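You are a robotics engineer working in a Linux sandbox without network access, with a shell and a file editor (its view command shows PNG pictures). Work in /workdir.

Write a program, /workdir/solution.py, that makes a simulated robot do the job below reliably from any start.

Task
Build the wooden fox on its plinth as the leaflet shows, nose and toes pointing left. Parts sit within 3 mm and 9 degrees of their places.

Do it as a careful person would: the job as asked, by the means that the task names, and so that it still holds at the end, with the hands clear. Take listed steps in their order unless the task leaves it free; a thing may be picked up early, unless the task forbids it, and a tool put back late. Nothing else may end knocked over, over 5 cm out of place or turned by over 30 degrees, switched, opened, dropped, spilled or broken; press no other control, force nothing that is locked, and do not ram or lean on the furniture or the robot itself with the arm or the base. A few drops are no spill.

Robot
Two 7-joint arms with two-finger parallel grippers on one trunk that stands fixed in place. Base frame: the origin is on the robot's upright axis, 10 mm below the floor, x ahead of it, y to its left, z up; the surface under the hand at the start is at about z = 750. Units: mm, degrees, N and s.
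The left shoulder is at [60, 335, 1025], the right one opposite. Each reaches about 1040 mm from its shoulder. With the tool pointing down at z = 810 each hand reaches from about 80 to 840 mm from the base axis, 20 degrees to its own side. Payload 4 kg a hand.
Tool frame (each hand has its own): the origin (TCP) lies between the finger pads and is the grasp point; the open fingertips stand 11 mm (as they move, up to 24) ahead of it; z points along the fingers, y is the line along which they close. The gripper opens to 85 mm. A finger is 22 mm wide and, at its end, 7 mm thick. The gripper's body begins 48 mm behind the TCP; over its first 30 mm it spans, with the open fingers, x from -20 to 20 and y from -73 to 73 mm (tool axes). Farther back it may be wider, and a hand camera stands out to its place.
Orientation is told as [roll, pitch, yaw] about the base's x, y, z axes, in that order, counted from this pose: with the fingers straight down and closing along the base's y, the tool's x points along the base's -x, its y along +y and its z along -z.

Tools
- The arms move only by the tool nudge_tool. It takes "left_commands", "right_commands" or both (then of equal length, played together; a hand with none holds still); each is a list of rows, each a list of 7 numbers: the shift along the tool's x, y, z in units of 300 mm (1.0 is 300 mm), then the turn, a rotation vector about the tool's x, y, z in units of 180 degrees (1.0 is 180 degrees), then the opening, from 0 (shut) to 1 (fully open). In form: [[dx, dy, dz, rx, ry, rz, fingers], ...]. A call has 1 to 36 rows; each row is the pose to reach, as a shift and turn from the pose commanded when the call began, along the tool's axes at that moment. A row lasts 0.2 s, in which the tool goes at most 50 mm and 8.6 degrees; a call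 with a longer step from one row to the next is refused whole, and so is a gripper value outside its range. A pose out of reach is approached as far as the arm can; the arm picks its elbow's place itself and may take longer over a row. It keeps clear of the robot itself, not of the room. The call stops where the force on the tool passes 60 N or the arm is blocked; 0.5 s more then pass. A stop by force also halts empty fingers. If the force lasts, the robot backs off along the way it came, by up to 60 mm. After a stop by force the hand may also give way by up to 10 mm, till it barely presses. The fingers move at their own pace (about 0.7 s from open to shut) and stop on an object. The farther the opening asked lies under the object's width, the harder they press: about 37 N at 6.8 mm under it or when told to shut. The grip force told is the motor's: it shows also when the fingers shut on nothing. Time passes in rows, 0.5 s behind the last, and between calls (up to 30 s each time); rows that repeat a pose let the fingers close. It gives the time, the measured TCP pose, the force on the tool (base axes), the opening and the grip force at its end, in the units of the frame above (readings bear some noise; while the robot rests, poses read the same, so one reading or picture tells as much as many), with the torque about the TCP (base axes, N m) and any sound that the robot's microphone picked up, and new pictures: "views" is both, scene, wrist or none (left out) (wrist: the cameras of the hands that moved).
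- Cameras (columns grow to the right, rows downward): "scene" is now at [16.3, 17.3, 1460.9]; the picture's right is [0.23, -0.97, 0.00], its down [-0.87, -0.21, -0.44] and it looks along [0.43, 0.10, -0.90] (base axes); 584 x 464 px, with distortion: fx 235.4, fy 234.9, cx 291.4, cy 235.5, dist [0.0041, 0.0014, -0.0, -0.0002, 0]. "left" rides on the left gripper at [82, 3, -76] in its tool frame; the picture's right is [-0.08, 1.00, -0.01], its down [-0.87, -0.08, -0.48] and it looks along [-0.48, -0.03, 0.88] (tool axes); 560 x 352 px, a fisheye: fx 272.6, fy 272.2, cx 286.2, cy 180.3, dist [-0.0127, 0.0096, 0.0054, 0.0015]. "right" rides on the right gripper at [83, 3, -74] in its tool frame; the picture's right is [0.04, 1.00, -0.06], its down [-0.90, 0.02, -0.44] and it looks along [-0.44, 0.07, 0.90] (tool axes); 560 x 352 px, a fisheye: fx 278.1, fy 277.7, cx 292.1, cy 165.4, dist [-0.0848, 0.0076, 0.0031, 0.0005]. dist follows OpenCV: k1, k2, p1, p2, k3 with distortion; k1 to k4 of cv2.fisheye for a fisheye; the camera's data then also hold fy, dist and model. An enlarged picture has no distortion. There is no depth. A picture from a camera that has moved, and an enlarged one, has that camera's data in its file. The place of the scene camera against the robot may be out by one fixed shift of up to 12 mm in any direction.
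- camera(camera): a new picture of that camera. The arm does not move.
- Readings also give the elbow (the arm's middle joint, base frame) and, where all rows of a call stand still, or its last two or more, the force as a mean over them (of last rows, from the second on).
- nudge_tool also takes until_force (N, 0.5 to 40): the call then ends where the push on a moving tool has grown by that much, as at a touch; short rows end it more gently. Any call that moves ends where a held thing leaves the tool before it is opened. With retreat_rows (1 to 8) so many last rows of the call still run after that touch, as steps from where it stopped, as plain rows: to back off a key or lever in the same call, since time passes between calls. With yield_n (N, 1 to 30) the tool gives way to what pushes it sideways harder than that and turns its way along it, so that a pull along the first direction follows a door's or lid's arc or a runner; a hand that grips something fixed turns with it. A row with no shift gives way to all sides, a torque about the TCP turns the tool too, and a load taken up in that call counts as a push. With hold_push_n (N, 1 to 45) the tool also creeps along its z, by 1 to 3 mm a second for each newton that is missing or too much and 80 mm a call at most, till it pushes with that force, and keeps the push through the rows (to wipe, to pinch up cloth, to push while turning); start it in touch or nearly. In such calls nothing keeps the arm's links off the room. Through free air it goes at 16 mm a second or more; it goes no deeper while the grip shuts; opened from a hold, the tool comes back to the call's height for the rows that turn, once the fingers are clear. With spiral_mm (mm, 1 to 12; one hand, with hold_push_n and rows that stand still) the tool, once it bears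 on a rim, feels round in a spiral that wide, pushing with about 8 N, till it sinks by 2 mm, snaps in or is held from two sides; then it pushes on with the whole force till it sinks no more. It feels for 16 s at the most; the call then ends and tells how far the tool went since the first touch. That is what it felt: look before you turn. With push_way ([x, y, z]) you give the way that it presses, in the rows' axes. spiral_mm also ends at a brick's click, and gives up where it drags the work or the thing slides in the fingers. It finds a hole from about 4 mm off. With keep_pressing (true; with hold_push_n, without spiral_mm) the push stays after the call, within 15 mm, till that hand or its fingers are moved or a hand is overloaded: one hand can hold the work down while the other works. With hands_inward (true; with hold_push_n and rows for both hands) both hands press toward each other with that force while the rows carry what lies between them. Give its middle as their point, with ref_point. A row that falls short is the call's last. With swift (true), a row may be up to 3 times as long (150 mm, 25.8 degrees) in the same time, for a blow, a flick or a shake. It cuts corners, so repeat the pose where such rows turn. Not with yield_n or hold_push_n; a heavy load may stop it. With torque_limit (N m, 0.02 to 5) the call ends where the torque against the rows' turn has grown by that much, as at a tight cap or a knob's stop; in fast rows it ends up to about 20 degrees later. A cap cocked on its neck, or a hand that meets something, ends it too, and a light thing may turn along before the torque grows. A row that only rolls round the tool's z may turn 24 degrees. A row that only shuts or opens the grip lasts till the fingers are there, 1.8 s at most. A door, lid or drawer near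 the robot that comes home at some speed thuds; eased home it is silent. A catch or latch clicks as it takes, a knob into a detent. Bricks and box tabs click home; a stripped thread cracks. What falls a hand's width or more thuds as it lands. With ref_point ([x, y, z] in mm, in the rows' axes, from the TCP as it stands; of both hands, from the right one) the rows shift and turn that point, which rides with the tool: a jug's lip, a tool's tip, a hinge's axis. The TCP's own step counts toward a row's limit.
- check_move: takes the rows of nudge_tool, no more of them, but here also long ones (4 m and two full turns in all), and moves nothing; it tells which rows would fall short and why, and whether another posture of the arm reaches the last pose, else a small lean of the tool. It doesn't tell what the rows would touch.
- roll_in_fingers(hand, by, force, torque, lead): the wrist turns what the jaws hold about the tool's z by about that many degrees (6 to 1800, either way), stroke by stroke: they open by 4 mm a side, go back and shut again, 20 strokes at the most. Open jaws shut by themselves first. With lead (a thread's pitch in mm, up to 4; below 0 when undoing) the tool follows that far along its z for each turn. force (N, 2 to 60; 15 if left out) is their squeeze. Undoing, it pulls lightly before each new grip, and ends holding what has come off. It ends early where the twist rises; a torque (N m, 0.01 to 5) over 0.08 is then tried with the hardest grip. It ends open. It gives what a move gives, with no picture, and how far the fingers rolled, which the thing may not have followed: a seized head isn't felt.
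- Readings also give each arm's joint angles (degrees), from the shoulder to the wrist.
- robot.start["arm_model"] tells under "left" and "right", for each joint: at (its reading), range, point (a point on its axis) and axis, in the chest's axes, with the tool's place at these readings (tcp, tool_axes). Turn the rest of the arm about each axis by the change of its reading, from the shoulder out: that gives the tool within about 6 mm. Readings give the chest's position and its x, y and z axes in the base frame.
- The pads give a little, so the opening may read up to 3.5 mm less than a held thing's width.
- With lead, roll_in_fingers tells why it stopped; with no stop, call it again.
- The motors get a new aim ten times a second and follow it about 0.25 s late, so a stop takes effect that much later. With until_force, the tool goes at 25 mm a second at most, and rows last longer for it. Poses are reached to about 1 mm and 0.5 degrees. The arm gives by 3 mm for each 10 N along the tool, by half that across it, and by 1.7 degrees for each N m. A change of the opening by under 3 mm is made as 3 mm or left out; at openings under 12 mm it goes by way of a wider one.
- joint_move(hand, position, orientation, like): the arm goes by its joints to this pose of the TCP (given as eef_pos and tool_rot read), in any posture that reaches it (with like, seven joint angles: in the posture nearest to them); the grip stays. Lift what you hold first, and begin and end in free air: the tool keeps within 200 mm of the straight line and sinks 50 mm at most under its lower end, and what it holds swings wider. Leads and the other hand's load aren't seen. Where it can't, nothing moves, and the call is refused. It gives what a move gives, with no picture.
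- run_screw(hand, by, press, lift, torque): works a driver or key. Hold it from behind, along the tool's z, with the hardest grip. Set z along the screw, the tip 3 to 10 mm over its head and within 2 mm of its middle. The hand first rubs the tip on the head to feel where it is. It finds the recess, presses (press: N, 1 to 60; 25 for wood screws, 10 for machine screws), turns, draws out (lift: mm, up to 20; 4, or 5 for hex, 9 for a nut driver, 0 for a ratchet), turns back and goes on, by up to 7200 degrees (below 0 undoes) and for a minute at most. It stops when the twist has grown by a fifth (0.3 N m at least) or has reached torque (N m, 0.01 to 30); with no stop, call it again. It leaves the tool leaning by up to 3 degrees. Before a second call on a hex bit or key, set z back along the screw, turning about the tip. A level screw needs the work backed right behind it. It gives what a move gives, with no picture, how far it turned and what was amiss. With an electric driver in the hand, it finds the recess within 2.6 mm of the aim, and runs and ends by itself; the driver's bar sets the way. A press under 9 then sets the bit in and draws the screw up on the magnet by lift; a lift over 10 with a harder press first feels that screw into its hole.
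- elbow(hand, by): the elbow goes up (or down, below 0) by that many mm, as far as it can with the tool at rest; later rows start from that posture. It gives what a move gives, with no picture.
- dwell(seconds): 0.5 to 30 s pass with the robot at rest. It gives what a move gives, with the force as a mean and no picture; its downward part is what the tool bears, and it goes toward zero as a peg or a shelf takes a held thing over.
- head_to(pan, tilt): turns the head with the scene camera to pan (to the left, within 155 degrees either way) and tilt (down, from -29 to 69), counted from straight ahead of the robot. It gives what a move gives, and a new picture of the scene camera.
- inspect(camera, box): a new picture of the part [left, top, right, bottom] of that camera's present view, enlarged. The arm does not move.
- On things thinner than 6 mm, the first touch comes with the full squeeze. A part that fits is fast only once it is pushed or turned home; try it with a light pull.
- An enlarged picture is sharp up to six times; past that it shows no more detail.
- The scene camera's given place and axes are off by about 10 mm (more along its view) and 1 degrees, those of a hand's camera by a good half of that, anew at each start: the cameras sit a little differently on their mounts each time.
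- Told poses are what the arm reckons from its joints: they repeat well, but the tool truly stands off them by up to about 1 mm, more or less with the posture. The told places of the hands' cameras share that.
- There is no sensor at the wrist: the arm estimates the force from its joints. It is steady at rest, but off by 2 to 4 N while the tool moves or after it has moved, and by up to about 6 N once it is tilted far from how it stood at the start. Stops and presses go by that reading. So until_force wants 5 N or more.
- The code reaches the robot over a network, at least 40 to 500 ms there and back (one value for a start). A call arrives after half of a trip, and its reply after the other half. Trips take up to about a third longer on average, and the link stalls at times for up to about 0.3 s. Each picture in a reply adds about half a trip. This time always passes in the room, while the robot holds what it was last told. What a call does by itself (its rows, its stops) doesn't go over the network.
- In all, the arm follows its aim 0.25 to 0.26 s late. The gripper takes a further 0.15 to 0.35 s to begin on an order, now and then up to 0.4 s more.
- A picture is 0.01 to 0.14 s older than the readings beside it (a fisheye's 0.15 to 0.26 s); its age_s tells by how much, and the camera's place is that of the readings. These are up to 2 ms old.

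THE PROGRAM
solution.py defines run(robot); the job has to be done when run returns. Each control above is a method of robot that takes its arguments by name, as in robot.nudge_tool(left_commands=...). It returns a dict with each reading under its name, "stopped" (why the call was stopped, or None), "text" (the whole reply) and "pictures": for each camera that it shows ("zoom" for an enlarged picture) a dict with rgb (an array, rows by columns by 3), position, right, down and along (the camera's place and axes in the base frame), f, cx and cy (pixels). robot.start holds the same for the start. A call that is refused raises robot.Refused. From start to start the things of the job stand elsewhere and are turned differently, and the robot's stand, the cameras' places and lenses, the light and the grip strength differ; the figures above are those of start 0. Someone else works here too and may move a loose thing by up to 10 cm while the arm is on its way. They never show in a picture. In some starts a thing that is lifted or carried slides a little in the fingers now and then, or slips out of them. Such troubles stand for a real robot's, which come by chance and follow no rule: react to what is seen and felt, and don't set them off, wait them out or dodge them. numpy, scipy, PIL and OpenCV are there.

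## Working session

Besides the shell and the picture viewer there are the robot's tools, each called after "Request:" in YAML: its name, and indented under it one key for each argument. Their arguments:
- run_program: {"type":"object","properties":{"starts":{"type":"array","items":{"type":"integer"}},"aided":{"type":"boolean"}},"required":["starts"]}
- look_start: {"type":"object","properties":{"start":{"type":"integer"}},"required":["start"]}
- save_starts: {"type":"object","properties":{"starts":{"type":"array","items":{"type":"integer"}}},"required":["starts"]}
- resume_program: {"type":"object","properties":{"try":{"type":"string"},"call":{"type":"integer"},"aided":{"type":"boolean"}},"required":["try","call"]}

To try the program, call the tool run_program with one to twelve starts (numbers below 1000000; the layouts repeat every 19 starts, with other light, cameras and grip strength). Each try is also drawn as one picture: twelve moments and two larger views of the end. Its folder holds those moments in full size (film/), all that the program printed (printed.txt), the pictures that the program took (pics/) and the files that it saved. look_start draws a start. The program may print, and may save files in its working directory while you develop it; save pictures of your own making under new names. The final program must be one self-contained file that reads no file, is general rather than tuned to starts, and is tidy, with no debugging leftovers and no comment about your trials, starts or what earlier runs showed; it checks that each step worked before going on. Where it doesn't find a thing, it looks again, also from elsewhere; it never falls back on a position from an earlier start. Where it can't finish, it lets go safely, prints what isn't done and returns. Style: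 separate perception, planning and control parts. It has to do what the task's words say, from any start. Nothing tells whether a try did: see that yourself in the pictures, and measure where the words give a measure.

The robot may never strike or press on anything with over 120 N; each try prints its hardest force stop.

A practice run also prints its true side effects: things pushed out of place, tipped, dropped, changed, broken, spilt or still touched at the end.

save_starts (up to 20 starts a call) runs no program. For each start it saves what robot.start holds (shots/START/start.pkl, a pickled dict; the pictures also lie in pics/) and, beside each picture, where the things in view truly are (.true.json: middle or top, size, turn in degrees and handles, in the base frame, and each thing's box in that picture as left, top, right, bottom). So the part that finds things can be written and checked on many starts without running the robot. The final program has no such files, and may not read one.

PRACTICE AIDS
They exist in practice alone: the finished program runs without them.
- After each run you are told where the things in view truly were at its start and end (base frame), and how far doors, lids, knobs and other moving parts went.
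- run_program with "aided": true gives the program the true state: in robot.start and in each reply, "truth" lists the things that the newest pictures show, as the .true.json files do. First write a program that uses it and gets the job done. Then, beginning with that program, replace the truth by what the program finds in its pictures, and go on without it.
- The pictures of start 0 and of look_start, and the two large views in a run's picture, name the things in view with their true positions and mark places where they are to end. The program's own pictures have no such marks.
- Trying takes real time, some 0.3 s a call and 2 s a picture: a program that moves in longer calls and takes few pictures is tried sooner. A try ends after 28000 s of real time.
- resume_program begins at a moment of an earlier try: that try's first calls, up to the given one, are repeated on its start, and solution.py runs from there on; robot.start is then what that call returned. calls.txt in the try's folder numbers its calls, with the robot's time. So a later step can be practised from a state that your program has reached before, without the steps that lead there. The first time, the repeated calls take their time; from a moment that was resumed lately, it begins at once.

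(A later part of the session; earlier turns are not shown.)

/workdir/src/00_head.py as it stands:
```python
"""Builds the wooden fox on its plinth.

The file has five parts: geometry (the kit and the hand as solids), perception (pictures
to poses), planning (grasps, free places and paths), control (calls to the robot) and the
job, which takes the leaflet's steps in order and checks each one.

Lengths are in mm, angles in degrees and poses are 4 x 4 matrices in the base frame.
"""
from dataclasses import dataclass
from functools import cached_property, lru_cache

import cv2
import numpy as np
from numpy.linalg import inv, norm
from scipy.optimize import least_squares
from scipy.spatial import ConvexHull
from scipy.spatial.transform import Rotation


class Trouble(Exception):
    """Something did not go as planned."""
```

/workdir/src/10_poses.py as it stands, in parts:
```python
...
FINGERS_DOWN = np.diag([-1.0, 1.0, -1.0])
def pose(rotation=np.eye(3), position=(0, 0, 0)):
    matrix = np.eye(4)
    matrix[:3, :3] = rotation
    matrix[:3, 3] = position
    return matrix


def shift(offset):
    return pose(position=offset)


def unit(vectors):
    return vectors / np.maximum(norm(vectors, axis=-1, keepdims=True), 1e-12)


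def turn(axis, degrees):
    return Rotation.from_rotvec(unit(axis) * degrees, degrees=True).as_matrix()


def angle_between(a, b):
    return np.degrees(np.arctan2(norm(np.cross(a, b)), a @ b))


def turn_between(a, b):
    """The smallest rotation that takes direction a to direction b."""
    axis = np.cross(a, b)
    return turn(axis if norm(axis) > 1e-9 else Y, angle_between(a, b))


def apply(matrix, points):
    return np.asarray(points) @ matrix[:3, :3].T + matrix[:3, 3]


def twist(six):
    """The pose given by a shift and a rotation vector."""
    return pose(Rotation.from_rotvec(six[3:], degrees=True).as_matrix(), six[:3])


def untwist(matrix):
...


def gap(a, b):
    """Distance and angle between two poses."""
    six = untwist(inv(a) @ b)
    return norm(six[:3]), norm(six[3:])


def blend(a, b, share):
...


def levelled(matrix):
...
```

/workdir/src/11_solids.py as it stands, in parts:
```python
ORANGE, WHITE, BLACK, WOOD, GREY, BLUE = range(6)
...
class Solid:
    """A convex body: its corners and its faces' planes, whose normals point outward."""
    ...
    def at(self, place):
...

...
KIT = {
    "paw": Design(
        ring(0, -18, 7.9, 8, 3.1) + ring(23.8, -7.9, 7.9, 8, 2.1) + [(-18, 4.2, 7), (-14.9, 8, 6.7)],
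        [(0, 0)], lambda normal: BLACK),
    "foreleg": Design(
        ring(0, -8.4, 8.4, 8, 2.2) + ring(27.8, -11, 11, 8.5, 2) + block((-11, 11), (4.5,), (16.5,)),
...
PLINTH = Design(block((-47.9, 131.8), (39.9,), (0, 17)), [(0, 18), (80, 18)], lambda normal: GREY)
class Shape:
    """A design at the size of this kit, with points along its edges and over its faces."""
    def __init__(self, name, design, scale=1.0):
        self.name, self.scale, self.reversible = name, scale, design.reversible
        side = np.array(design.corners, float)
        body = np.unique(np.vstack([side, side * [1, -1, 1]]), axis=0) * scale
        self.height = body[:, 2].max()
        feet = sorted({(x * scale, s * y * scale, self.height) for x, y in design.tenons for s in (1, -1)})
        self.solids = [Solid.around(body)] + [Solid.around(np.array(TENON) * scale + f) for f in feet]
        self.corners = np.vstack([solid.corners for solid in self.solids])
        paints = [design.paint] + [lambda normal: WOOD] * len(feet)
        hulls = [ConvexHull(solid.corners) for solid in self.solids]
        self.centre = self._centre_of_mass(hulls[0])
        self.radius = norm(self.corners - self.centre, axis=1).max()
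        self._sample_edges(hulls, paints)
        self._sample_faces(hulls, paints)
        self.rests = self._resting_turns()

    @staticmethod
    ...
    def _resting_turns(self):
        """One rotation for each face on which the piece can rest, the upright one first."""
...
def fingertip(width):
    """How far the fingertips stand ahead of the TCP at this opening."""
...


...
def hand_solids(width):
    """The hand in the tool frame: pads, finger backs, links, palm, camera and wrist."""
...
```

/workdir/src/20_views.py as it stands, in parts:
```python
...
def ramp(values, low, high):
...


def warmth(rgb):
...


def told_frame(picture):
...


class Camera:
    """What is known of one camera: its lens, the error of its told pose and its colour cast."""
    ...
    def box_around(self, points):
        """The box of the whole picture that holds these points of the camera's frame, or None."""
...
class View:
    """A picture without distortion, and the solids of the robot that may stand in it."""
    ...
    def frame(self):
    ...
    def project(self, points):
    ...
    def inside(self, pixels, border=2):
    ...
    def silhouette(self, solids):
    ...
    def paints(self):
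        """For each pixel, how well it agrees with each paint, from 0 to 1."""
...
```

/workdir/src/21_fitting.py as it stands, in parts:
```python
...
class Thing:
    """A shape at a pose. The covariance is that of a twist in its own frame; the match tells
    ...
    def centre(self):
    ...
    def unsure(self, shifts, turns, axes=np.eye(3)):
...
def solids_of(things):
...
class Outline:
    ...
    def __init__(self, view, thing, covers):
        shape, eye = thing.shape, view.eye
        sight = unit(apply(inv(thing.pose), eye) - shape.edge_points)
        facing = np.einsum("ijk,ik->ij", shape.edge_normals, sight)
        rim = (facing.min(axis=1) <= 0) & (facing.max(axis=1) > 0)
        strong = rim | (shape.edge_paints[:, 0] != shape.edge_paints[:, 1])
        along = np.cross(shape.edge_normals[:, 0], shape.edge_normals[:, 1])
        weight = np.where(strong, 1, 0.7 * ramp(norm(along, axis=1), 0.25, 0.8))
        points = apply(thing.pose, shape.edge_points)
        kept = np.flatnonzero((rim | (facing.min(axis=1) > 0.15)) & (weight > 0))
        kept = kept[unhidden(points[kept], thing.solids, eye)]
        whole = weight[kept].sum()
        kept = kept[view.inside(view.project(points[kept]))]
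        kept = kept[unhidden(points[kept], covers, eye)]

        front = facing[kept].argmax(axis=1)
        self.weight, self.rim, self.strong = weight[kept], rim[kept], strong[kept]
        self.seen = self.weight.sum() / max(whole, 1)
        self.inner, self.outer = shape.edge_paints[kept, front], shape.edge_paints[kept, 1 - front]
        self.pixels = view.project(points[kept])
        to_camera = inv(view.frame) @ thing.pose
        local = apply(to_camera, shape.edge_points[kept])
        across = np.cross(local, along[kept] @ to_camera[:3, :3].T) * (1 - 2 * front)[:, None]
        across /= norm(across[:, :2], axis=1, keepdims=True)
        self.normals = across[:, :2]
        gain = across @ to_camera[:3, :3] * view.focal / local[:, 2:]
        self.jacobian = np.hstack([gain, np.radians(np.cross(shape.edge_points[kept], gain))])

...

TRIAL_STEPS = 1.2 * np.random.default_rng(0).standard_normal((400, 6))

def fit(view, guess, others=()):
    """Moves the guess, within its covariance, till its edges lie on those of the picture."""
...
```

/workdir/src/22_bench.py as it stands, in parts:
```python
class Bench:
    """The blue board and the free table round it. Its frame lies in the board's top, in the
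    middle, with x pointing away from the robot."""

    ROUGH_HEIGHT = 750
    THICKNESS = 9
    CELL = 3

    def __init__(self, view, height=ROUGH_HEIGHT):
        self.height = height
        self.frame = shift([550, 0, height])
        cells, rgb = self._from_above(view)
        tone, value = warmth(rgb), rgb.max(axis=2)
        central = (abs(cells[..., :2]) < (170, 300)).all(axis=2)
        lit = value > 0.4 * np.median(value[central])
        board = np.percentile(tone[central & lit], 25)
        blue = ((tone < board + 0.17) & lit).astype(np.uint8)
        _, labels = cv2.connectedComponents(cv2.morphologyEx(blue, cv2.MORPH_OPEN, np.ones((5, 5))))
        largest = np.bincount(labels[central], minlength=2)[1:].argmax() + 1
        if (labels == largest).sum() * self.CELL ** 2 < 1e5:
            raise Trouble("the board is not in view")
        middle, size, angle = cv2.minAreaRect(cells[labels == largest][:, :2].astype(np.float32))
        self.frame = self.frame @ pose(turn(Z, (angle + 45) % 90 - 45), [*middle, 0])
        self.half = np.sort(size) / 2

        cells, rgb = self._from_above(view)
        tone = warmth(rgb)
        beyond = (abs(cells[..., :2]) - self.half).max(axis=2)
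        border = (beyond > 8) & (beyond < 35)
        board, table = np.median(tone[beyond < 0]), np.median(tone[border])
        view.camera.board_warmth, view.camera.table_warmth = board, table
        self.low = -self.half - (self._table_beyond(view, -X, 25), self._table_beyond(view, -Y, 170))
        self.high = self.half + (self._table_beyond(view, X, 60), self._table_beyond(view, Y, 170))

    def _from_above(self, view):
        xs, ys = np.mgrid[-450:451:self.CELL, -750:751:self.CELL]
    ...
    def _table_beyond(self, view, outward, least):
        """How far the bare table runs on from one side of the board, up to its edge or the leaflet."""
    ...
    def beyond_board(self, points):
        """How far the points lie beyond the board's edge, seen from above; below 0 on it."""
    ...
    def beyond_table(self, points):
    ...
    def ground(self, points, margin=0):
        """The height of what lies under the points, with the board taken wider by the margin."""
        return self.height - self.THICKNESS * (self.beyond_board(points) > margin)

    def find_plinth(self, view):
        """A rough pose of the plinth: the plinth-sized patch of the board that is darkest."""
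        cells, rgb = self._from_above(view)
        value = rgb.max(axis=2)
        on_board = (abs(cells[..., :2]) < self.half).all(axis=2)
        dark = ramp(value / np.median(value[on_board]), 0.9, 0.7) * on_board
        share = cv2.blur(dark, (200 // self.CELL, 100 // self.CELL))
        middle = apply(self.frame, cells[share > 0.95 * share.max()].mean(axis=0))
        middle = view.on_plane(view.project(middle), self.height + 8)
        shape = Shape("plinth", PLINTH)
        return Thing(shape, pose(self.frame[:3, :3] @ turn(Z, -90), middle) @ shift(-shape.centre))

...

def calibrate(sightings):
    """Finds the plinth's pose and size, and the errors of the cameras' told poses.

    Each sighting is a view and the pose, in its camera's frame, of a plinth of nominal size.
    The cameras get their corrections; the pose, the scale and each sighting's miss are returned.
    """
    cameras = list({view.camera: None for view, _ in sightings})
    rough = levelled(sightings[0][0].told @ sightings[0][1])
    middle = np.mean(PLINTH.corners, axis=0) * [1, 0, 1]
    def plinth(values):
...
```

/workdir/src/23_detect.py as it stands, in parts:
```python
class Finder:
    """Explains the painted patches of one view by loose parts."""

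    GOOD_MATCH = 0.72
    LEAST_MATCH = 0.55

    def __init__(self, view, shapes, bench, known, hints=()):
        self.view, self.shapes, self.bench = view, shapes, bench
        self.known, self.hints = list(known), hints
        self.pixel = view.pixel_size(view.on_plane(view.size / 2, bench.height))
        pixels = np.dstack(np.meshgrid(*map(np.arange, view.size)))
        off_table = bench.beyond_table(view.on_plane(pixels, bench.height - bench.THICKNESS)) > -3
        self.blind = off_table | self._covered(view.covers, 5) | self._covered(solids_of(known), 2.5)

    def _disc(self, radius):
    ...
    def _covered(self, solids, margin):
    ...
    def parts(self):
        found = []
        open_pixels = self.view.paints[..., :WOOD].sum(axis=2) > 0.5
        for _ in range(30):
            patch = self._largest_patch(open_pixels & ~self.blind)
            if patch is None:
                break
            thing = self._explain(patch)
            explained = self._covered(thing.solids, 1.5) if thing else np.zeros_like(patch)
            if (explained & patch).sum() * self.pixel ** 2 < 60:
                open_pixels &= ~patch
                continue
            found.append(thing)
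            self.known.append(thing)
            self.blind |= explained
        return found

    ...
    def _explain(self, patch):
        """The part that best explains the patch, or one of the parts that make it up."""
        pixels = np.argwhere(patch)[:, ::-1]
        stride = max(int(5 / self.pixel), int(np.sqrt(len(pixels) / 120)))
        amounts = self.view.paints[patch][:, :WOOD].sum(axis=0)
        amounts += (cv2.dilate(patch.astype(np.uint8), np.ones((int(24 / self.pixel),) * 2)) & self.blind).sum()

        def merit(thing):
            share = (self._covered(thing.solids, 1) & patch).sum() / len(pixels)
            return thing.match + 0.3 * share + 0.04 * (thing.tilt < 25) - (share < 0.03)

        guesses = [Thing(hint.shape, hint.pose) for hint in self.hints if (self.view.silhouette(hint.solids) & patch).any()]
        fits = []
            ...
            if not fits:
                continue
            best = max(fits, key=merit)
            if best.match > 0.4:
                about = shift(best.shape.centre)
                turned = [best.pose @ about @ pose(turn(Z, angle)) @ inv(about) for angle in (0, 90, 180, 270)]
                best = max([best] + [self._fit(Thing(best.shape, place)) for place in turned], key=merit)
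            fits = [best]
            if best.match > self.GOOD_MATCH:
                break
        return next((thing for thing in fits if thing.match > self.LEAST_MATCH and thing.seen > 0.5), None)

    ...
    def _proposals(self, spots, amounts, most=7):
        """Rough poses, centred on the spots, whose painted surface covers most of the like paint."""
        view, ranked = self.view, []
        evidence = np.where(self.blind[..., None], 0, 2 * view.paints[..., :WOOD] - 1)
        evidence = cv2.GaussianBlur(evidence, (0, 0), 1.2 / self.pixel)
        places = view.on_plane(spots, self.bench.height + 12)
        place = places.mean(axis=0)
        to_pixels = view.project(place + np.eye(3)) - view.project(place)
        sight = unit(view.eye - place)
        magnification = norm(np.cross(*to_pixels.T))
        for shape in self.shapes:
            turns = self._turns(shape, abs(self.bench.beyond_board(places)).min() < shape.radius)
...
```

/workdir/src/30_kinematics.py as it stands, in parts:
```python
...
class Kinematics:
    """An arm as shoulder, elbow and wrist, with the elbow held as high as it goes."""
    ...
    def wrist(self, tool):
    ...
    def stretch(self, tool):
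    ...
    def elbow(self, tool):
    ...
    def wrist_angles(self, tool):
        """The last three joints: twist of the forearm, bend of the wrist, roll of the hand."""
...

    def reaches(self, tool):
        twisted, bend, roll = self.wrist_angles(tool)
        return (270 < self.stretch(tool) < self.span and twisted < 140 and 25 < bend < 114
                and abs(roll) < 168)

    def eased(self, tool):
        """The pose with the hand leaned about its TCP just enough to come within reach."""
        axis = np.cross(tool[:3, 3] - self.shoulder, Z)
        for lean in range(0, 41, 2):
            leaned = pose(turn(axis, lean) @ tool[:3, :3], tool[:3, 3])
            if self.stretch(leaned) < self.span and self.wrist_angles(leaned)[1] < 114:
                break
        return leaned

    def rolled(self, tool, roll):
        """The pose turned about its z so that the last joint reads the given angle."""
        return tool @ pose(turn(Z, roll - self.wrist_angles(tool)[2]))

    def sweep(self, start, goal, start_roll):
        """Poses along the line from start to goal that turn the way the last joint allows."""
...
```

View /workdir/tmp/a.png

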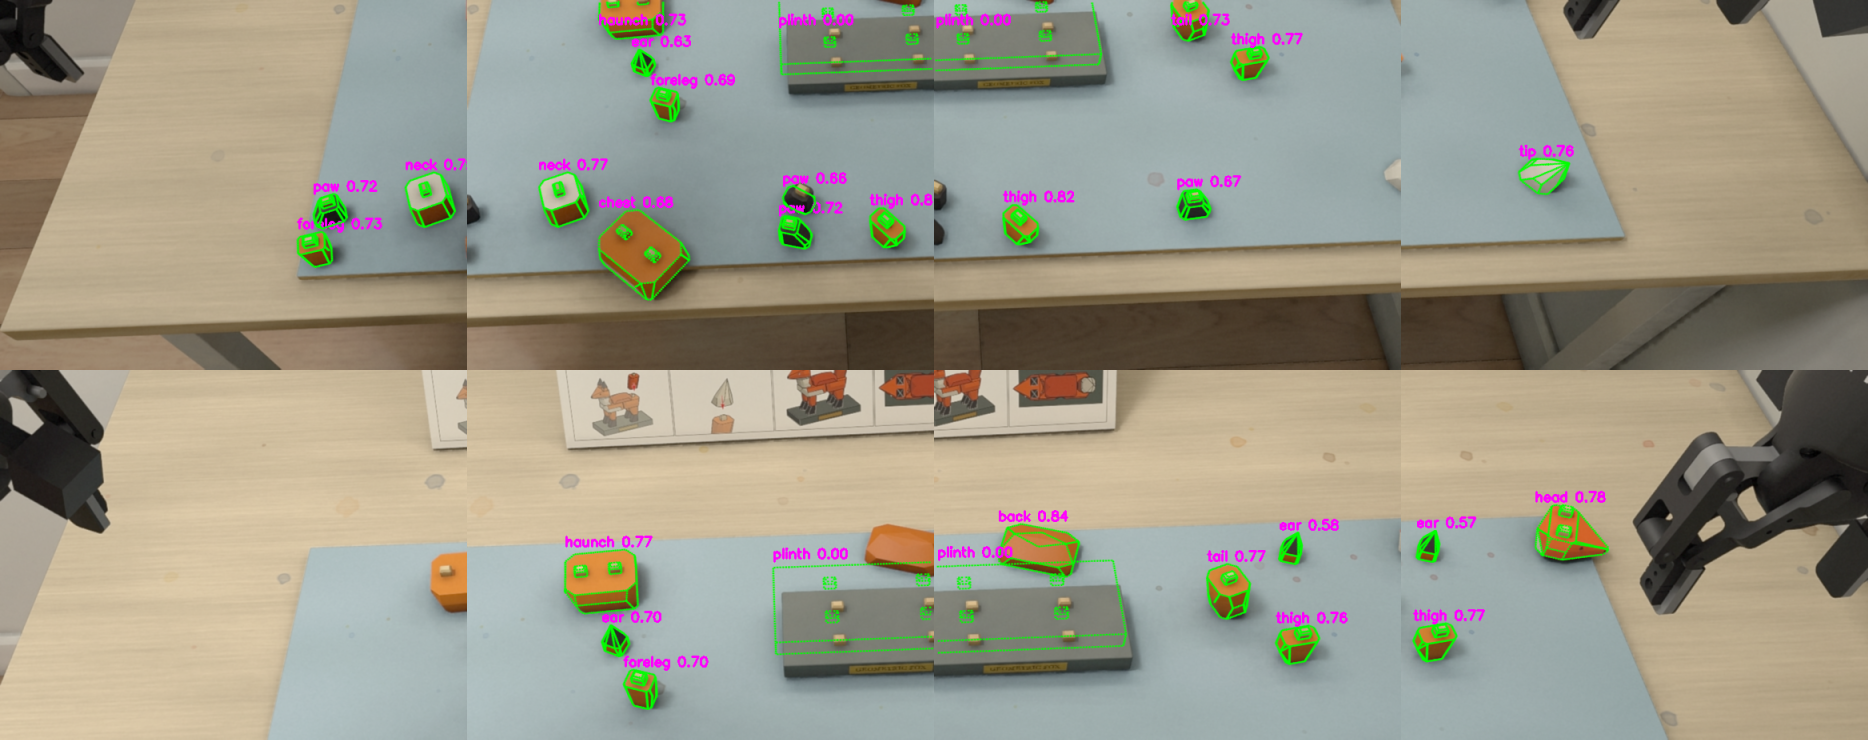

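```bash
cd /workdir; python3 - <<'E'
s=open('src/21_fitting.py').read()
s=s.replace("""        weight = np.where(strong, 1, 0.7 * ramp(norm(along, axis=1), 0.25, 0.8))
""","""        shading = np.where(shape.edge_paints[:, 0] == BLACK, 0.3, 0.7) * ramp(norm(along, axis=1), 0.25, 0.8)
        weight = np.where(strong, 1, shading)
""")
s+='''
def search(view, guess, others=(), tries=8):
    """The best of several fits, begun at the guess and then at poses scattered round it."""
    best = fit(view, guess, others)
    for step in 0.7 * TRIAL_STEPS[:tries] @ np.linalg.cholesky(guess.covariance).T:
        if best.match > GOOD_MATCH:
            break
        trial = fit(view, Thing(guess.shape, guess.pose @ twist(step), guess.covariance / 2), others)
        best = max(best, trial, key=lambda thing: thing.match)
    return max(best, fit(view, best.unsure(1.5, 2), others), key=lambda thing: thing.match)


def locate(view, expected, others=(), shifts=2.5, turns=5):
    """Finds a thing near its expected pose and weighs the two; None if it is not there.

    A sighting that the expected pose cannot account for stands alone: the thing has moved.
    """
    thing = search(view, expected.unsure(shifts, turns), others)
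    if thing.match < LEAST_MATCH or thing.seen < 0.25:
        return None
    sight = turn_between(Z, thing.centre - view.eye)
    thing.covariance = thing.covariance + thing.spread((0.15, 0.15, 0.7), 0.4, sight)
    miss = untwist(inv(expected.pose) @ thing.pose)
    sureness = inv(expected.covariance + thing.covariance)
    if miss @ sureness @ miss < 25:
        gain = expected.covariance @ sureness
        thing.pose, thing.covariance = expected.pose @ twist(gain @ miss), gain @ thing.covariance
    return thing

'''
s=s.replace("TRIAL_STEPS = 1.2","GOOD_MATCH, LEAST_MATCH = 0.72, 0.55\nTRIAL_STEPS = 1.2")
open('src/21_fitting.py','w').write(s)

s=open('src/23_detect.py').read()
s=s.replace("""    GOOD_MATCH = 0.72
    LEAST_MATCH = 0.55

""","").replace("self.GOOD_MATCH","GOOD_MATCH").replace("self.LEAST_MATCH","LEAST_MATCH")
s=s.replace("""        self.known, self.hints = list(known), hints
""","""        self.known, self.hints = [bench.plinth, *known], hints
""")
s=s.replace("""        self.blind = off_table | self._covered(view.covers, 5) | self._covered(solids_of(known), 2.5)
""","""        slab, *tenons = bench.plinth.solids
        top = Solid(slab.corners[slab.corners[:, 2] > bench.plinth.centre[2]], slab.planes)
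        on_plinth = cv2.erode(view.silhouette([top]), self._disc(2)) > 0
        self.blind = (off_table | self._covered(view.covers, 5) | self._covered(solids_of(known) + tenons, 2.5)
                      | (self._covered([slab], 2.5) & ~on_plinth))
        self.paints = view.paints[..., :WOOD].copy()
        if (on_plinth & ~self.blind).any():
            value = view.rgb.max(axis=2)
            light = value[on_plinth] / np.median(value[on_plinth & ~self.blind])
            self.paints[on_plinth, BLACK] *= ramp(light, 0.7, 0.5)
            self.paints[on_plinth, WHITE] *= ramp(light, 1.25, 1.45)
""")
s=s.replace("open_pixels = self.view.paints[..., :WOOD].sum","open_pixels = self.paints.sum").replace("self.view.paints[patch][:, :WOOD].sum","self.paints[patch].sum").replace("2 * view.paints[..., :WOOD] - 1","2 * self.paints - 1")
open('src/23_detect.py','w').write(s)

s=open('src/22_bench.py').read()
s=s.replace('''    def __init__(self, view, height=ROUGH_HEIGHT):
        self.height = height
        self.frame = shift([550, 0, height])
''','''    def __init__(self, view, plinth=None):
        self.height = plinth.pose[2, 3] if plinth else self.ROUGH_HEIGHT
        self.frame = shift([550, 0, self.height])
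''')
s=s.replace('''self._table_beyond(view, Y, 170))
''','''self._table_beyond(view, Y, 170))
        self.plinth = plinth or self.find_plinth(view)
''')
s=s.replace('''        """The height of what lies under the points, with the board taken wider by the margin."""
        return self.height - self.THICKNESS * (self.beyond_board(points) > margin)
''','''        """The height of the table, board or plinth under the points, the last two wider by the margin."""
        slab = self.plinth.shape
        local = apply(inv(self.plinth.pose), points) * [1, 1, 0] + Z
        return (self.height - self.THICKNESS * (self.beyond_board(points) > margin)
                + slab.height * (slab.solids[0].distance(local) < margin))
''')
s=s.replace('''        on_board = (abs(cells[..., :2]) < self.half).all(axis=2)
        dark = ramp(value / np.median(value[on_board]), 0.9, 0.7) * on_board
''','''        on_board = (abs(cells[..., :2]) < self.half).all(axis=2) & view.inside(view.project(apply(self.frame, cells)))
        light = value / np.percentile(value[on_board], 60)
        dark = ramp(light, 0.9, 0.7) * ramp(light, 0.25, 0.35) * on_board * (warmth(rgb) < view.camera.table_warmth)
''')
s=s.replace('''    """The blue board and the free table round it. Its frame lies in the board's top, in the
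    middle, with x pointing away from the robot."""''','''    """The blue board, the plinth on it and the free table round it. Its frame lies in the
    middle of the board's top, with x pointing away from the robot."""''')
a=s.index("def calibrate")
s=s[:a]+'''def calibrate(sightings, touches):
    """Returns the plinth at its true pose and size, and sets the cameras' corrections.

    A sighting is a view and the pose, in its camera's frame, of a plinth of nominal size.
    The touches tell, by camera, at what height that camera's hand felt the plinth's top.
    """
    cameras = list({view.camera: None for view, _ in sightings})
    rough = levelled(sightings[-1][0].told @ sightings[-1][1])
    top = np.array([np.mean(PLINTH.corners, axis=0)[0], 0, np.max(PLINTH.corners, axis=0)[2]])

    def unpack(values):
        errors = dict(zip(cameras, values[5:].reshape(-1, 9)))
        return rough @ twist(np.r_[values[:3], 0, 0, values[3]]), 1 + values[4] / 100, errors

    def residuals(values):
        place, scale, errors = unpack(values)
        terms = [[(place[2, 3] - Bench.ROUGH_HEIGHT) / 10, values[4] / 8]]
        # Each camera sits askew on its mount (six values) and its carrier reckons a little off (three).
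        terms += [error / [8, 8, 12, 1, 1, 1, 0.7, 0.7, 0.5] for error in errors.values()]
        for view, seen in sightings:
            error = errors[view.camera]
            found = shift(error[6:]) @ view.told @ twist(error[:6]) @ pose(seen[:3, :3], apply(seen, top) * scale)
            noise = (2, 0.4) if view.camera.name == "scene" else (0.3, 0.2)
            terms.append(untwist(inv(place @ shift(top * scale)) @ found) / np.repeat(noise, 3))
        terms += [[(height + errors[camera][8] - place[2, 3] - top[2] * scale) / 0.2]
                  for camera, height in touches.items()]
        return np.concatenate(terms)

    values = least_squares(residuals, np.zeros(5 + 9 * len(cameras)), method="lm", ftol=1e-4).x
    place, scale, errors = unpack(least_squares(residuals, values, loss="soft_l1", f_scale=2, ftol=1e-4).x)
    for camera, error in errors.items():
        camera.correction = twist(error[:6])
    return Thing(Shape("plinth", PLINTH, scale), place)

'''
open('src/22_bench.py','w').write(s)

s=open('src/11_solids.py').read()
s=s.replace("""        self.rests = self._resting_turns()
""","""        self.skin = np.vstack([self.corners, self.edge_points, self.face_points])
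        self.rests = self._resting_turns()
""")
open('src/11_solids.py','w').write(s)

s=open('src/30_kinematics.py').read()
a=s.index("    def reaches"); b=s.index("    def rolled")
s=s[:a]+'''    def reaches(self, tool):
        """Whether the arm gets there within its joints' ranges, clear of the trunk and the other arm."""
        twisted, bend, roll = self.wrist_angles(tool)
        ahead, aside, _ = self.wrist(tool)
        return (270 < self.stretch(tool) < self.span and twisted < 120 and 30 < bend < 114 and abs(roll) < 168
                and ahead > 170 and aside * np.sign(self.shoulder[1]) > -185)

    def eased(self, tool, pivot=None):
        """The pose leaned about the pivot, or else its TCP, just enough to come within reach."""
        pivot = tool[:3, 3] if pivot is None else pivot
        axis = np.cross(pivot - self.shoulder, Z) * (1 if self.stretch(tool) > 400 else -1)
        for lean in range(0, 41, 2):
            leaned = pose(turn(axis, lean), pivot) @ shift(-pivot) @ tool
            if 265 < self.stretch(leaned) < self.span and self.wrist_angles(leaned)[1] < 114:
                return leaned
        return tool

'''+s[b:]
open('src/30_kinematics.py','w').write(s)
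E
cat > src/31_planner.py <<'E'

@dataclass(frozen=True)
class Step:
    """A part's place in the plinth's frame at nominal size, and the steps that it stands on."""
    name: str
    position: tuple
    supports: tuple = ()


def leaflet():
    """The steps in the leaflet's order."""
    def on(supports, name, x, y=0):
        below = supports[0].position[2] + np.max(KIT[supports[0].name].corners, axis=0)[2]
        return Step(name, (x, y, below), tuple(supports))

    paws = [Step("paw", (x, y, np.max(PLINTH.corners, axis=0)[2])) for x in (0, 80) for y in (18, -18)]
    legs = [on([paw], "thigh" if paw.position[0] else "foreleg", *paw.position[:2]) for paw in paws]
    chest, haunch = on(legs[:2], "chest", 0), on(legs[2:], "haunch", 80)
    back = on([chest, haunch], "back", 42)
    neck = on([chest], "neck", -10)
    head = on([neck], "head", -14)
    ears = [on([head], "ear", -15, y) for y in (13, -13)]
    tail = on([haunch], "tail", 90)
    return [*paws, *legs, chest, haunch, back, neck, head, *ears, tail, on([tail], "tip", 100)]


class World:
    """What is known of the work: the bench, the parts that are built in and the loose ones."""

    def __init__(self, bench):
        self.bench = bench
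        self.scale = bench.plinth.shape.scale
        self.shapes = {name: Shape(name, design, self.scale) for name, design in KIT.items()}
        self.built, self.loose = {}, []

    @property
    def fixed(self):
        return [self.bench.plinth, *self.built.values()]

    def others(self, *things):
        return [other for other in self.fixed + self.loose if other not in things]

    def drawn(self, step):
        """The step's part where the leaflet has it."""
        return Thing(self.shapes[step.name], self.bench.plinth.pose @ shift(np.array(step.position) * self.scale))

    def note(self, found):
        """Takes newly seen loose parts in, in place of those that were thought to lie there."""
        def apart(a, b):
            return a.solids[0].distance(b.centre) > 3 and b.solids[0].distance(a.centre) > 3

        for thing in found:
            self.loose = [other for other in self.loose if apart(thing, other)] + [thing]

    def forget(self, thing):
        self.loose = [other for other in self.loose if other is not thing]

    def seat(self, step, supports):
        """Where the step's part comes to sit on its supports as they were seen."""
        offsets = [np.subtract(step.position, below.position) for below in step.supports] or [np.array(step.position)]
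        places = [thing.pose @ shift(offset * self.scale) for thing, offset in zip(supports, offsets)]
        if len(places) == 1:
            return levelled(places[0])
        drawn = self.drawn(step).pose
        tenons = [min((solid.corners[:8:2].mean(axis=0) for solid in thing.solids[1:]),
                      key=lambda foot: norm(foot - drawn[:3, 3])) for thing in supports]
        askew = turn_between(drawn[:3, :3] @ (offsets[0] - offsets[1]), (tenons[1] - tenons[0]) * [1, 1, 0])
        return pose(askew @ drawn[:3, :3], np.mean(tenons, axis=0))


@dataclass
class Grasp:
    """The tool's pose in the part's frame, the part's width there, and how good a hold it is."""
    tool: np.ndarray
    width: float
    merit: float
    flush: bool = False


@dataclass
class Plan:
    """Which arm takes which part how, and the free place for it unless it goes into the fox."""
    side: str
    thing: Thing
    grasp: Grasp
    opening: float
    place: np.ndarray = None


# Where the fingertips hold each upright part (x, z), and how far along x they may give way.
# The back and the tip narrow upward, so they are held flush with their bottom faces.
HOLDS = {"paw": (-1, 11, 5), "foreleg": (0, 15, 5), "thigh": (-1, 15, 7), "chest": (4, 3, 12),
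         "haunch": (-4, 3, 12), "back": (0, 0, 10), "neck": (-3, 3, 4), "head": (0, 5, 4),
         "ear": (0, 1.5, 0), "tail": (6, 12, 4), "tip": (1, 0, 3)}


def building_grasps(shape):
    """Grasps from above with which the part can be set into the fox, the best first."""
    x, z, leeway = np.array(HOLDS[shape.name]) * shape.scale
    lengthwise = shape.name == "ear"
    width = np.ptp(shape.corners[:, 0 if lengthwise else 1])
    grasps = []
    for yaw, aside, lean in product((0, 180), {0, -leeway, leeway}, (0, -10, 10, -20, 20)):
        rotation = turn(Z, yaw + 90 * lengthwise) @ turn(Y, lean) @ FINGERS_DOWN
        tips = pose(rotation, [x + aside, 0, z + 7 * np.sin(np.radians(abs(lean)))])
        grasps.append(Grasp(tips @ shift(-fingertip(width) * Z), width, -abs(lean) / 4 - 2 * bool(aside), z == 0))
    return sorted(grasps, key=lambda grasp: -grasp.merit)


def pinch(thing, tips):
    """The grasp that closing the fingers at this pose of their tips gives, or None if it won't hold."""
    points = apply(inv(tips) @ thing.pose, thing.shape.skin)
    beyond = np.max([abs(points[:, 0]) - 10, points[:, 2] + 1.5, -points[:, 2] - 36], axis=0)
    between, around = points[beyond < 0], points[beyond < 3]
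    if len(between) < 30:
        return None
    low, high = between[:, 1].min(), between[:, 1].max()
    one, other = between[between[:, 1] < low + 0.4][:, ::2], between[between[:, 1] > high - 0.4][:, ::2]
    skew = cdist(one, other).min() / (high - low)
    wedge = (np.ptp(around[:, 1]) - (high - low)) / 3
    if skew > 0.15 or wedge > 0.25 or not 12 < high - low < 78:
        return None
    spread = min(np.ptp(one, axis=0).max(), np.ptp(other, axis=0).max(), 12)
    overhang = norm(apply(inv(tips), thing.centre)[::2] - (one.mean(axis=0) + other.mean(axis=0)) / 2)
    tool = inv(thing.pose) @ tips @ shift([0, (low + high) / 2, -fingertip(high - low)])
    return Grasp(tool, high - low, spread / 3 - 25 * skew - 15 * wedge - overhang / 6)


def moving_grasps(thing):
    """Grasps that hold the part however it lies, the best first."""
    axis = thing.pose[:3, 0 if abs(thing.pose[2, 2]) > 0.8 else 2]
    heading = np.degrees(np.arctan2(axis[1], axis[0]))
    bottom = thing.corners[:, 2].min() + 1.5
    grasps = []
    for quarter, askew, lean, aside, height in product(
            range(4), (0, -12, 12, 45), (0, -15, -30, 30, 60), (0, -5, 5, -10, 10),
            {bottom, max(bottom, thing.centre[2] - 6)}):
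        yaw = turn(Z, heading + 90 * quarter + askew)
        tips = np.r_[thing.centre[:2], height + 10 * np.sin(np.radians(abs(lean)))] + yaw[:, 0] * aside
        grasp = pinch(thing, pose(yaw @ turn(Y, lean) @ FINGERS_DOWN, tips))
        if grasp:
            grasp.merit -= abs(aside) / 10 + abs(lean) / 60 + bool(askew)
            grasps.append(grasp)
    return sorted(grasps, key=lambda grasp: -grasp.merit)


class Planner:
    STEEPEST_LEAN = 66

    def __init__(self, world, arms):
        self.world, self.bench, self.arms = world, world.bench, arms

    def clearance(self, tool, opening, things):
        """The least distance, up to 10, between the things and the hand on its way in to this pose."""
        solids = hand_solids(round(opening))
        corners = apply(tool, np.vstack([solid.corners for solid in solids]))
        above = corners[:, 2] - self.bench.ground(corners, 1)
        pads = 2 * len(solids[0].corners)
        past_front_edge = apply(inv(self.bench.frame), corners)[:, 0] < self.bench.low[0]
        if (above[:pads].min() < -2.5 or above[pads:].min() < 2
                or (self.bench.beyond_table(corners[~past_front_edge]) > -5).any()):
            return -10
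        near = [thing for thing in things if norm(thing.centre - tool[:3, 3]) < 250 + thing.shape.radius]
        if not near:
            return 10
        points = np.vstack([apply(inv(tool) @ thing.pose, thing.shape.skin[::2]) for thing in near])
        points = np.vstack([points, points + 25 * Z, points + 50 * Z])
        least = 10
        for solid in solids:
            close = ((points > solid.corners.min(axis=0) - 10) & (points < solid.corners.max(axis=0) + 10)).all(axis=1)
            least = solid.distance(points[close]).min(initial=least)
        return least

    def room(self, thing, grasp, others):
        """The free space round the open fingers at a grasp, and the opening that gives most."""
        best = (-np.inf, 0)
        for spare in (7, 4.5, 2.5):
            opening = min(grasp.width + 2 * spare, 85)
            if best[0] < spare:
                best = max(best, (min(self.clearance(thing.pose @ grasp.tool, opening, others), spare), opening))
        return best

    def ways_in(self, step):
        """The arms and grasps with which the step's part can be set into its place."""
        drawn = self.world.drawn(step)
        return [(side, grasp) for grasp in building_grasps(drawn.shape) for side, arm in self.arms.items()
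                if arm.reaches(drawn.pose @ grasp.tool) and arm.reaches(shift(14 * Z) @ drawn.pose @ grasp.tool)
                and self.clearance(shift(Z) @ drawn.pose @ grasp.tool, grasp.width + 5, self.world.fixed) > 0]

    def building(self, thing, step, others):
        """The best plan for taking the part straight to its place in the fox, or None."""
        if thing.tilt > 35:
            return None
        options = []
        for side, grasp in self.ways_in(step):
            arm = self.arms[side]
            if arm.reaches(thing.pose @ grasp.tool):
                room, opening = self.room(thing, grasp, others)
                strain = ramp(arm.stretch(self.world.drawn(step).pose @ grasp.tool), arm.span - 100, arm.span) ** 2
                merit = grasp.merit + min(room, 5) - 1.5 * strain - arm.stretch(thing.pose @ grasp.tool) / 500
                if room > 1.5:
                    options.append((merit, Plan(side, thing, grasp, opening)))
        return max(options, key=lambda option: option[0])[1] if options else None

    def moving(self, thing, rests, takers, others, least_room=1.5):
        """A plan for laying the part, in one of the rests, at a free place within the takers' reach."""
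        grasps = (building_grasps(thing.shape) if thing.tilt < 35 else []) + moving_grasps(thing)
        spots, tried = self._free_spots(thing, takers), 0
        for rest, grasp in product(rests, grasps):
            laid = self._laid(thing.shape, rest, grasp)
            sides = [side for side, arm in self.arms.items() if laid is not None and arm.reaches(thing.pose @ grasp.tool)]
            room, opening = self.room(thing, grasp, others) if sides else (-np.inf, 0)
            if room < least_room or self.clearance(thing.pose @ grasp.tool, opening, [thing]) < 1:
                continue
            for side in sorted(sides, key=lambda side: side not in takers):
                place = self._free_place(self.arms[side], thing, laid, grasp, spots)
                if place is not None:
                    return Plan(side, thing, grasp, opening, place)
            tried += 1
            if tried > 12:
                break
        return None

    def _laid(self, shape, rest, grasp):
        """The part's pose over the origin in which this grasp can let it settle into the rest, or None."""
        pointing = rest @ grasp.tool[:3, 2]
        excess = max(angle_between(pointing, -Z) - self.STEEPEST_LEAN, 0)
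        axis = np.cross(pointing, -Z)
        corners = (shape.corners - shape.centre) @ rest.T
        sole = corners[corners[:, 2] < corners[:, 2].min() + 0.3]
        tipped = sole @ turn(axis, 1.7 * excess).T @ unit(np.cross(axis, Z))
        if excess > 28 or (excess and not tipped.min() < 0 < tipped.max()):
            return None
        rotation = turn(axis, excess) @ rest
        laid = pose(rotation, -((shape.corners - shape.centre) @ rotation[2]).min() * Z) @ shift(-shape.centre)
        hand = np.vstack([solid.corners for solid in hand_solids(round(grasp.width))])
        return laid if apply(laid @ grasp.tool, hand)[:, 2].min() > (-0.5 if grasp.flush else 0.8) else None

    def _free_spots(self, thing, takers, most=10):
        """Roomy places on the board, well apart, the best first."""
        half = self.bench.half - 45
        xs, ys = np.mgrid[-half[0]:half[0]:12, -half[1]:half[1]:12].reshape(2, -1)
        spots = apply(self.bench.frame, np.c_[xs, ys, 0 * xs])
        taken = np.vstack([apply(other.pose, other.shape.edge_points[::5]) for other in self.world.others(thing)])
        room = cdist(spots[:, :2], taken[:, :2]).min(axis=1) - thing.shape.radius
        handy = np.zeros(len(spots), bool)
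        for side in takers:
            shoulder = self.arms[side].shoulder
            distance = norm((spots - shoulder)[:, :2], axis=1)
            handy |= (distance > 310) & (distance < 690) & (spots[:, 1] * np.sign(shoulder[1]) > -150)
        merit = np.minimum(room, 60) - norm(spots - thing.centre, axis=1) / 30 - abs(spots[:, 1]) / 20
        chosen = []
        for k in np.argsort(-merit):
            if handy[k] and room[k] > 8 and len(chosen) < most and all(norm(spots[k] - spot) > 50 for spot in chosen):
                chosen.append(spots[k])
        return chosen

    def _free_place(self, arm, thing, laid, grasp, spots):
        def effort(place):
            twisted, bend, roll = arm.wrist_angles(place @ grasp.tool)
            return twisted / 2 + abs(bend - 70) + abs(roll - first_roll) / 6 + max(abs(roll) - 120, 0)

        first_roll = arm.wrist_angles(thing.pose @ grasp.tool)[2]
        for spot in spots:
            places = [pose(turn(Z, yaw), spot) @ laid for yaw in range(0, 360, 20)]
            for place in sorted((place for place in places if arm.reaches(place @ grasp.tool)), key=effort):
                if self.clearance(place @ grasp.tool, min(grasp.width + 14, 85), self.world.others(thing)) > 6:
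                    return place
        return None

    def next_move(self, thing, step):
        """What to do first to get this part built in: take it there, stand it up, bring it
        within reach or into the open, or clear a neighbour away. None if nothing helps."""
        takers = {side for side, _ in self.ways_in(step)}
        better = sorted((rest for rest in thing.shape.rests if angle_between(rest[:, 2], Z) < max(thing.tilt - 45, 1)),
                        key=lambda rest: -rest[2, 2])

        def as_it_lies(part):
            return [max(part.shape.rests, key=lambda rest: rest[2] @ part.pose[2, :3])]

        def own_move(others, least_room=1.5):
            return (self.building(thing, step, others) or self.moving(thing, better, takers, others, least_room)
                    or self.moving(thing, as_it_lies(thing), takers, others, least_room))

        plan = own_move(self.world.others(thing))
        neighbours = sorted((other for other in self.world.loose if 0 < norm(other.centre - thing.centre) < 110),
                            key=lambda other: norm(other.centre - thing.centre) - other.shape.radius)
        for other in neighbours:
            plan = plan or self.moving(other, as_it_lies(other), self.arms, self.world.others(other))
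        return plan or own_move(self.world.others(thing), least_room=-2)

    def lookout(self, side, point, distance, rotation, mount, slant=12):
        """A tool pose from which the hand's camera looks at the point from nearly above."""
        sight = turn(Y, -slant) @ Z
        return self.arms[side].eased(pose(rotation, point - rotation @ (mount + distance * sight)), point)

    def headroom(self, tool, opening, load=None):
        """How far the hand and its load, a solid in the tool's frame, are above all that is near them."""
        things = self.world.others()
        circles = np.array([[*thing.centre[:2], thing.shape.radius + 22, thing.corners[:, 2].max()] for thing in things])
        least = np.inf
        for solid in hand_solids(round(opening)) + ([load] if load else []):
            corners = apply(tool, solid.corners)
            middle = corners[:, :2].mean(axis=0)
            near = norm(circles[:, :2] - middle, axis=1) < circles[:, 2] + norm(corners[:, :2] - middle, axis=1).max()
            least = min(least, corners[:, 2].min() - circles[near, 3].max(initial=self.bench.height + 50 * self.world.scale))
        return least

    def route(self, side, start, roll, goal, opening, load=None):
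        """Poses that lead up, across above everything on the bench, and down to the goal."""
        arm, height = self.arms[side], min(start[2, 3], goal[2, 3])
        for _ in range(5):
            up, down = (arm.eased(shift(max(height - end[2, 3], 0) * Z) @ end) for end in (start, goal))
            across = [up] + arm.sweep(up, down, roll)
            wanted = [tool[2, 3] + 12 - self.headroom(tool, opening, load) for tool in across]
            if all(tool[2, 3] > least - 1 for tool, least in zip(across, wanted)):
                break
            height = max(wanted)
        return across + [arm.eased(goal)]

E
cat > src/40_control.py <<'E'

# ======================================================================================
# Control
# ======================================================================================

class Rig:
    """The link to the robot; it keeps the newest readings."""

    def __init__(self, robot):
        self.robot = robot
        self.readings = robot.start

    def call(self, control, **arguments):
        try:
            reply = getattr(self.robot, control)(**arguments)
        except self.robot.Refused as refusal:
            raise Trouble(f"{control} was refused: {refusal}") from refusal
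        if "left_eef_pos" in reply:
            self.readings = reply
        return reply

    def picture(self, camera):
        return self.call("camera", camera=camera)["pictures"][camera]

    def zoom(self, camera, frame, points, covers):
        """An enlarged view of the points by the camera that now stands at this frame."""
        box = camera.box_around(apply(inv(frame), points))
        if box is None:
            raise Trouble(f"the {camera.name} camera does not face the place")
        return View(self.call("inspect", camera=camera.name, box=box)["pictures"]["zoom"], camera, covers)


class Arm:
    def __init__(self, rig, side):
        self.rig, self.side = rig, side
        self.kinematics = Kinematics(rig.robot.start, side)
        self.camera = Camera(side, rig.picture(side))
        self.told_mount = inv(self.tool) @ told_frame(self.camera.lens)
        self.opening = min(self.width, 85)
        self.aim, self.free_moves = self.tool, 1

    def reading(self, name):
        return self.rig.readings[f"{self.side}_{name}"]

    @property
    def tool(self):
        rotation = Rotation.from_euler("xyz", self.reading("tool_rot"), degrees=True)
        return pose(rotation.as_matrix() @ FINGERS_DOWN, self.reading("eef_pos"))

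    @property
    def width(self):
        return self.reading("width")

    @property
    def roll(self):
        return self.kinematics.roll_sign * self.reading("joint angles")[6]

    @property
    def mount(self):
        return self.told_mount @ self.camera.correction

    @property
    def solids(self):
        return [solid.at(self.tool) for solid in hand_solids(round(self.width + 1))]

    def look(self, points):
        return self.rig.zoom(self.camera, self.tool @ self.mount, points, self.solids[:6])

    def follow(self, path, step=48, swing=8, rest=0, **options):
        """Goes through the poses in straight lines. Returns why it ended early, or None."""
        path = list(path)
        if swing > 8.5:
            options["swift"] = True
        while path:
            poses = [self.aim]
            while path and len(poses) <= 36 - rest:
                distance, angle = gap(poses[-1], path[0])
                count = int(max(distance / step, angle / swing)) + 1
                poses.append(path.pop(0) if count == 1 else blend(poses[-1], path[0], 1 / count))
            rows = [[*(untwist(inv(self.aim) @ tool) / [300, 300, 300, 180, 180, 180]).tolist(), self.opening / 85]
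                    for tool in poses[1:] + poses[-1:] * rest]
            stopped = self.rig.call("nudge_tool", **{f"{self.side}_commands": rows}, **options)["stopped"]
            distance, angle = gap(self.tool, poses[-1])
            if stopped or distance > 5 or angle > 3:
                self.aim, self.free_moves = self.tool, 0
                return stopped or "the arm fell short"
            # Rows count from the commanded pose, which is not told: it is followed by the readings' mean.
            self.free_moves += 1
            self.aim = blend(poses[-1], self.tool, 1 / min(self.free_moves, 5))
        return None

    def go(self, path, **options):
        stopped = self.follow(path, **options)
        if stopped:
            raise Trouble(f"the {self.side} arm did not get through: {stopped}")

    def feel(self, goal, force, step=2):
        """Goes gently toward the goal till it is there or meets that much force."""
        self.follow([goal], step=step, until_force=force)
        self.free_moves = 0

    def set_fingers(self, opening):
        self.opening = float(np.clip(opening, 0, 85))
        self.follow([self.aim], rest=1)

    def raise_elbow(self, slack=70):
        if self.kinematics.elbow(self.tool)[2] - self.reading("elbow")[2] > slack:
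            self.rig.call("elbow", hand=self.side, by=200)

    def park(self):
        """Takes the hand up to its own side, out of the way of the other arm and the scene camera."""
        kinematics = self.kinematics
        home = kinematics.rolled(pose(FINGERS_DOWN, kinematics.shoulder + [410, 0, 55]), np.clip(self.roll, -130, 130))
        if gap(self.tool, home)[0] > 20:
            up = kinematics.eased(shift(max(home[2, 3] - 80 - self.tool[2, 3], 0) * Z) @ self.tool)
            if self.follow([up] + kinematics.sweep(up, home, self.roll), swing=20):
                self.unwind(kinematics.rolled(home, 0))
            self.raise_elbow(30)

    def unwind(self, tool):
        """Goes by the joints to the pose, with the elbow up and the wrist amid its range."""
        angles = Rotation.from_matrix(tool[:3, :3] @ FINGERS_DOWN).as_euler("xyz", degrees=True)
        self.rig.call("joint_move", hand=self.side, position=tool[:3, 3].tolist(), orientation=angles.tolist(),
                      like=[0, 15, 0, 85, 0, 80, 0])
        self.aim, self.free_moves = self.tool, 0

E
sed -i 's/^from functools import cached_property, lru_cache/from functools import cached_property, lru_cache\nfrom itertools import product/; s/^from scipy.spatial.transform/from scipy.spatial.distance import cdist\nfrom scipy.spatial.transform/' src/00_head.py
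grep -n "nudge_tool" runs/007_start25/calls.txt | head -3 | cut -c1-200; grep touch runs/007_start25/printed.txt | head -8 | cut -c1-250; grep -o "stop .*" runs/007_start25/printed.txt | sort | uniq -c | cut -c1-200 | head -5
```

```text
1:1 1.1 s nudge_tool
4:4 13.3 s nudge_tool
5:5 15.4 s nudge_tool
     93 stop None
```

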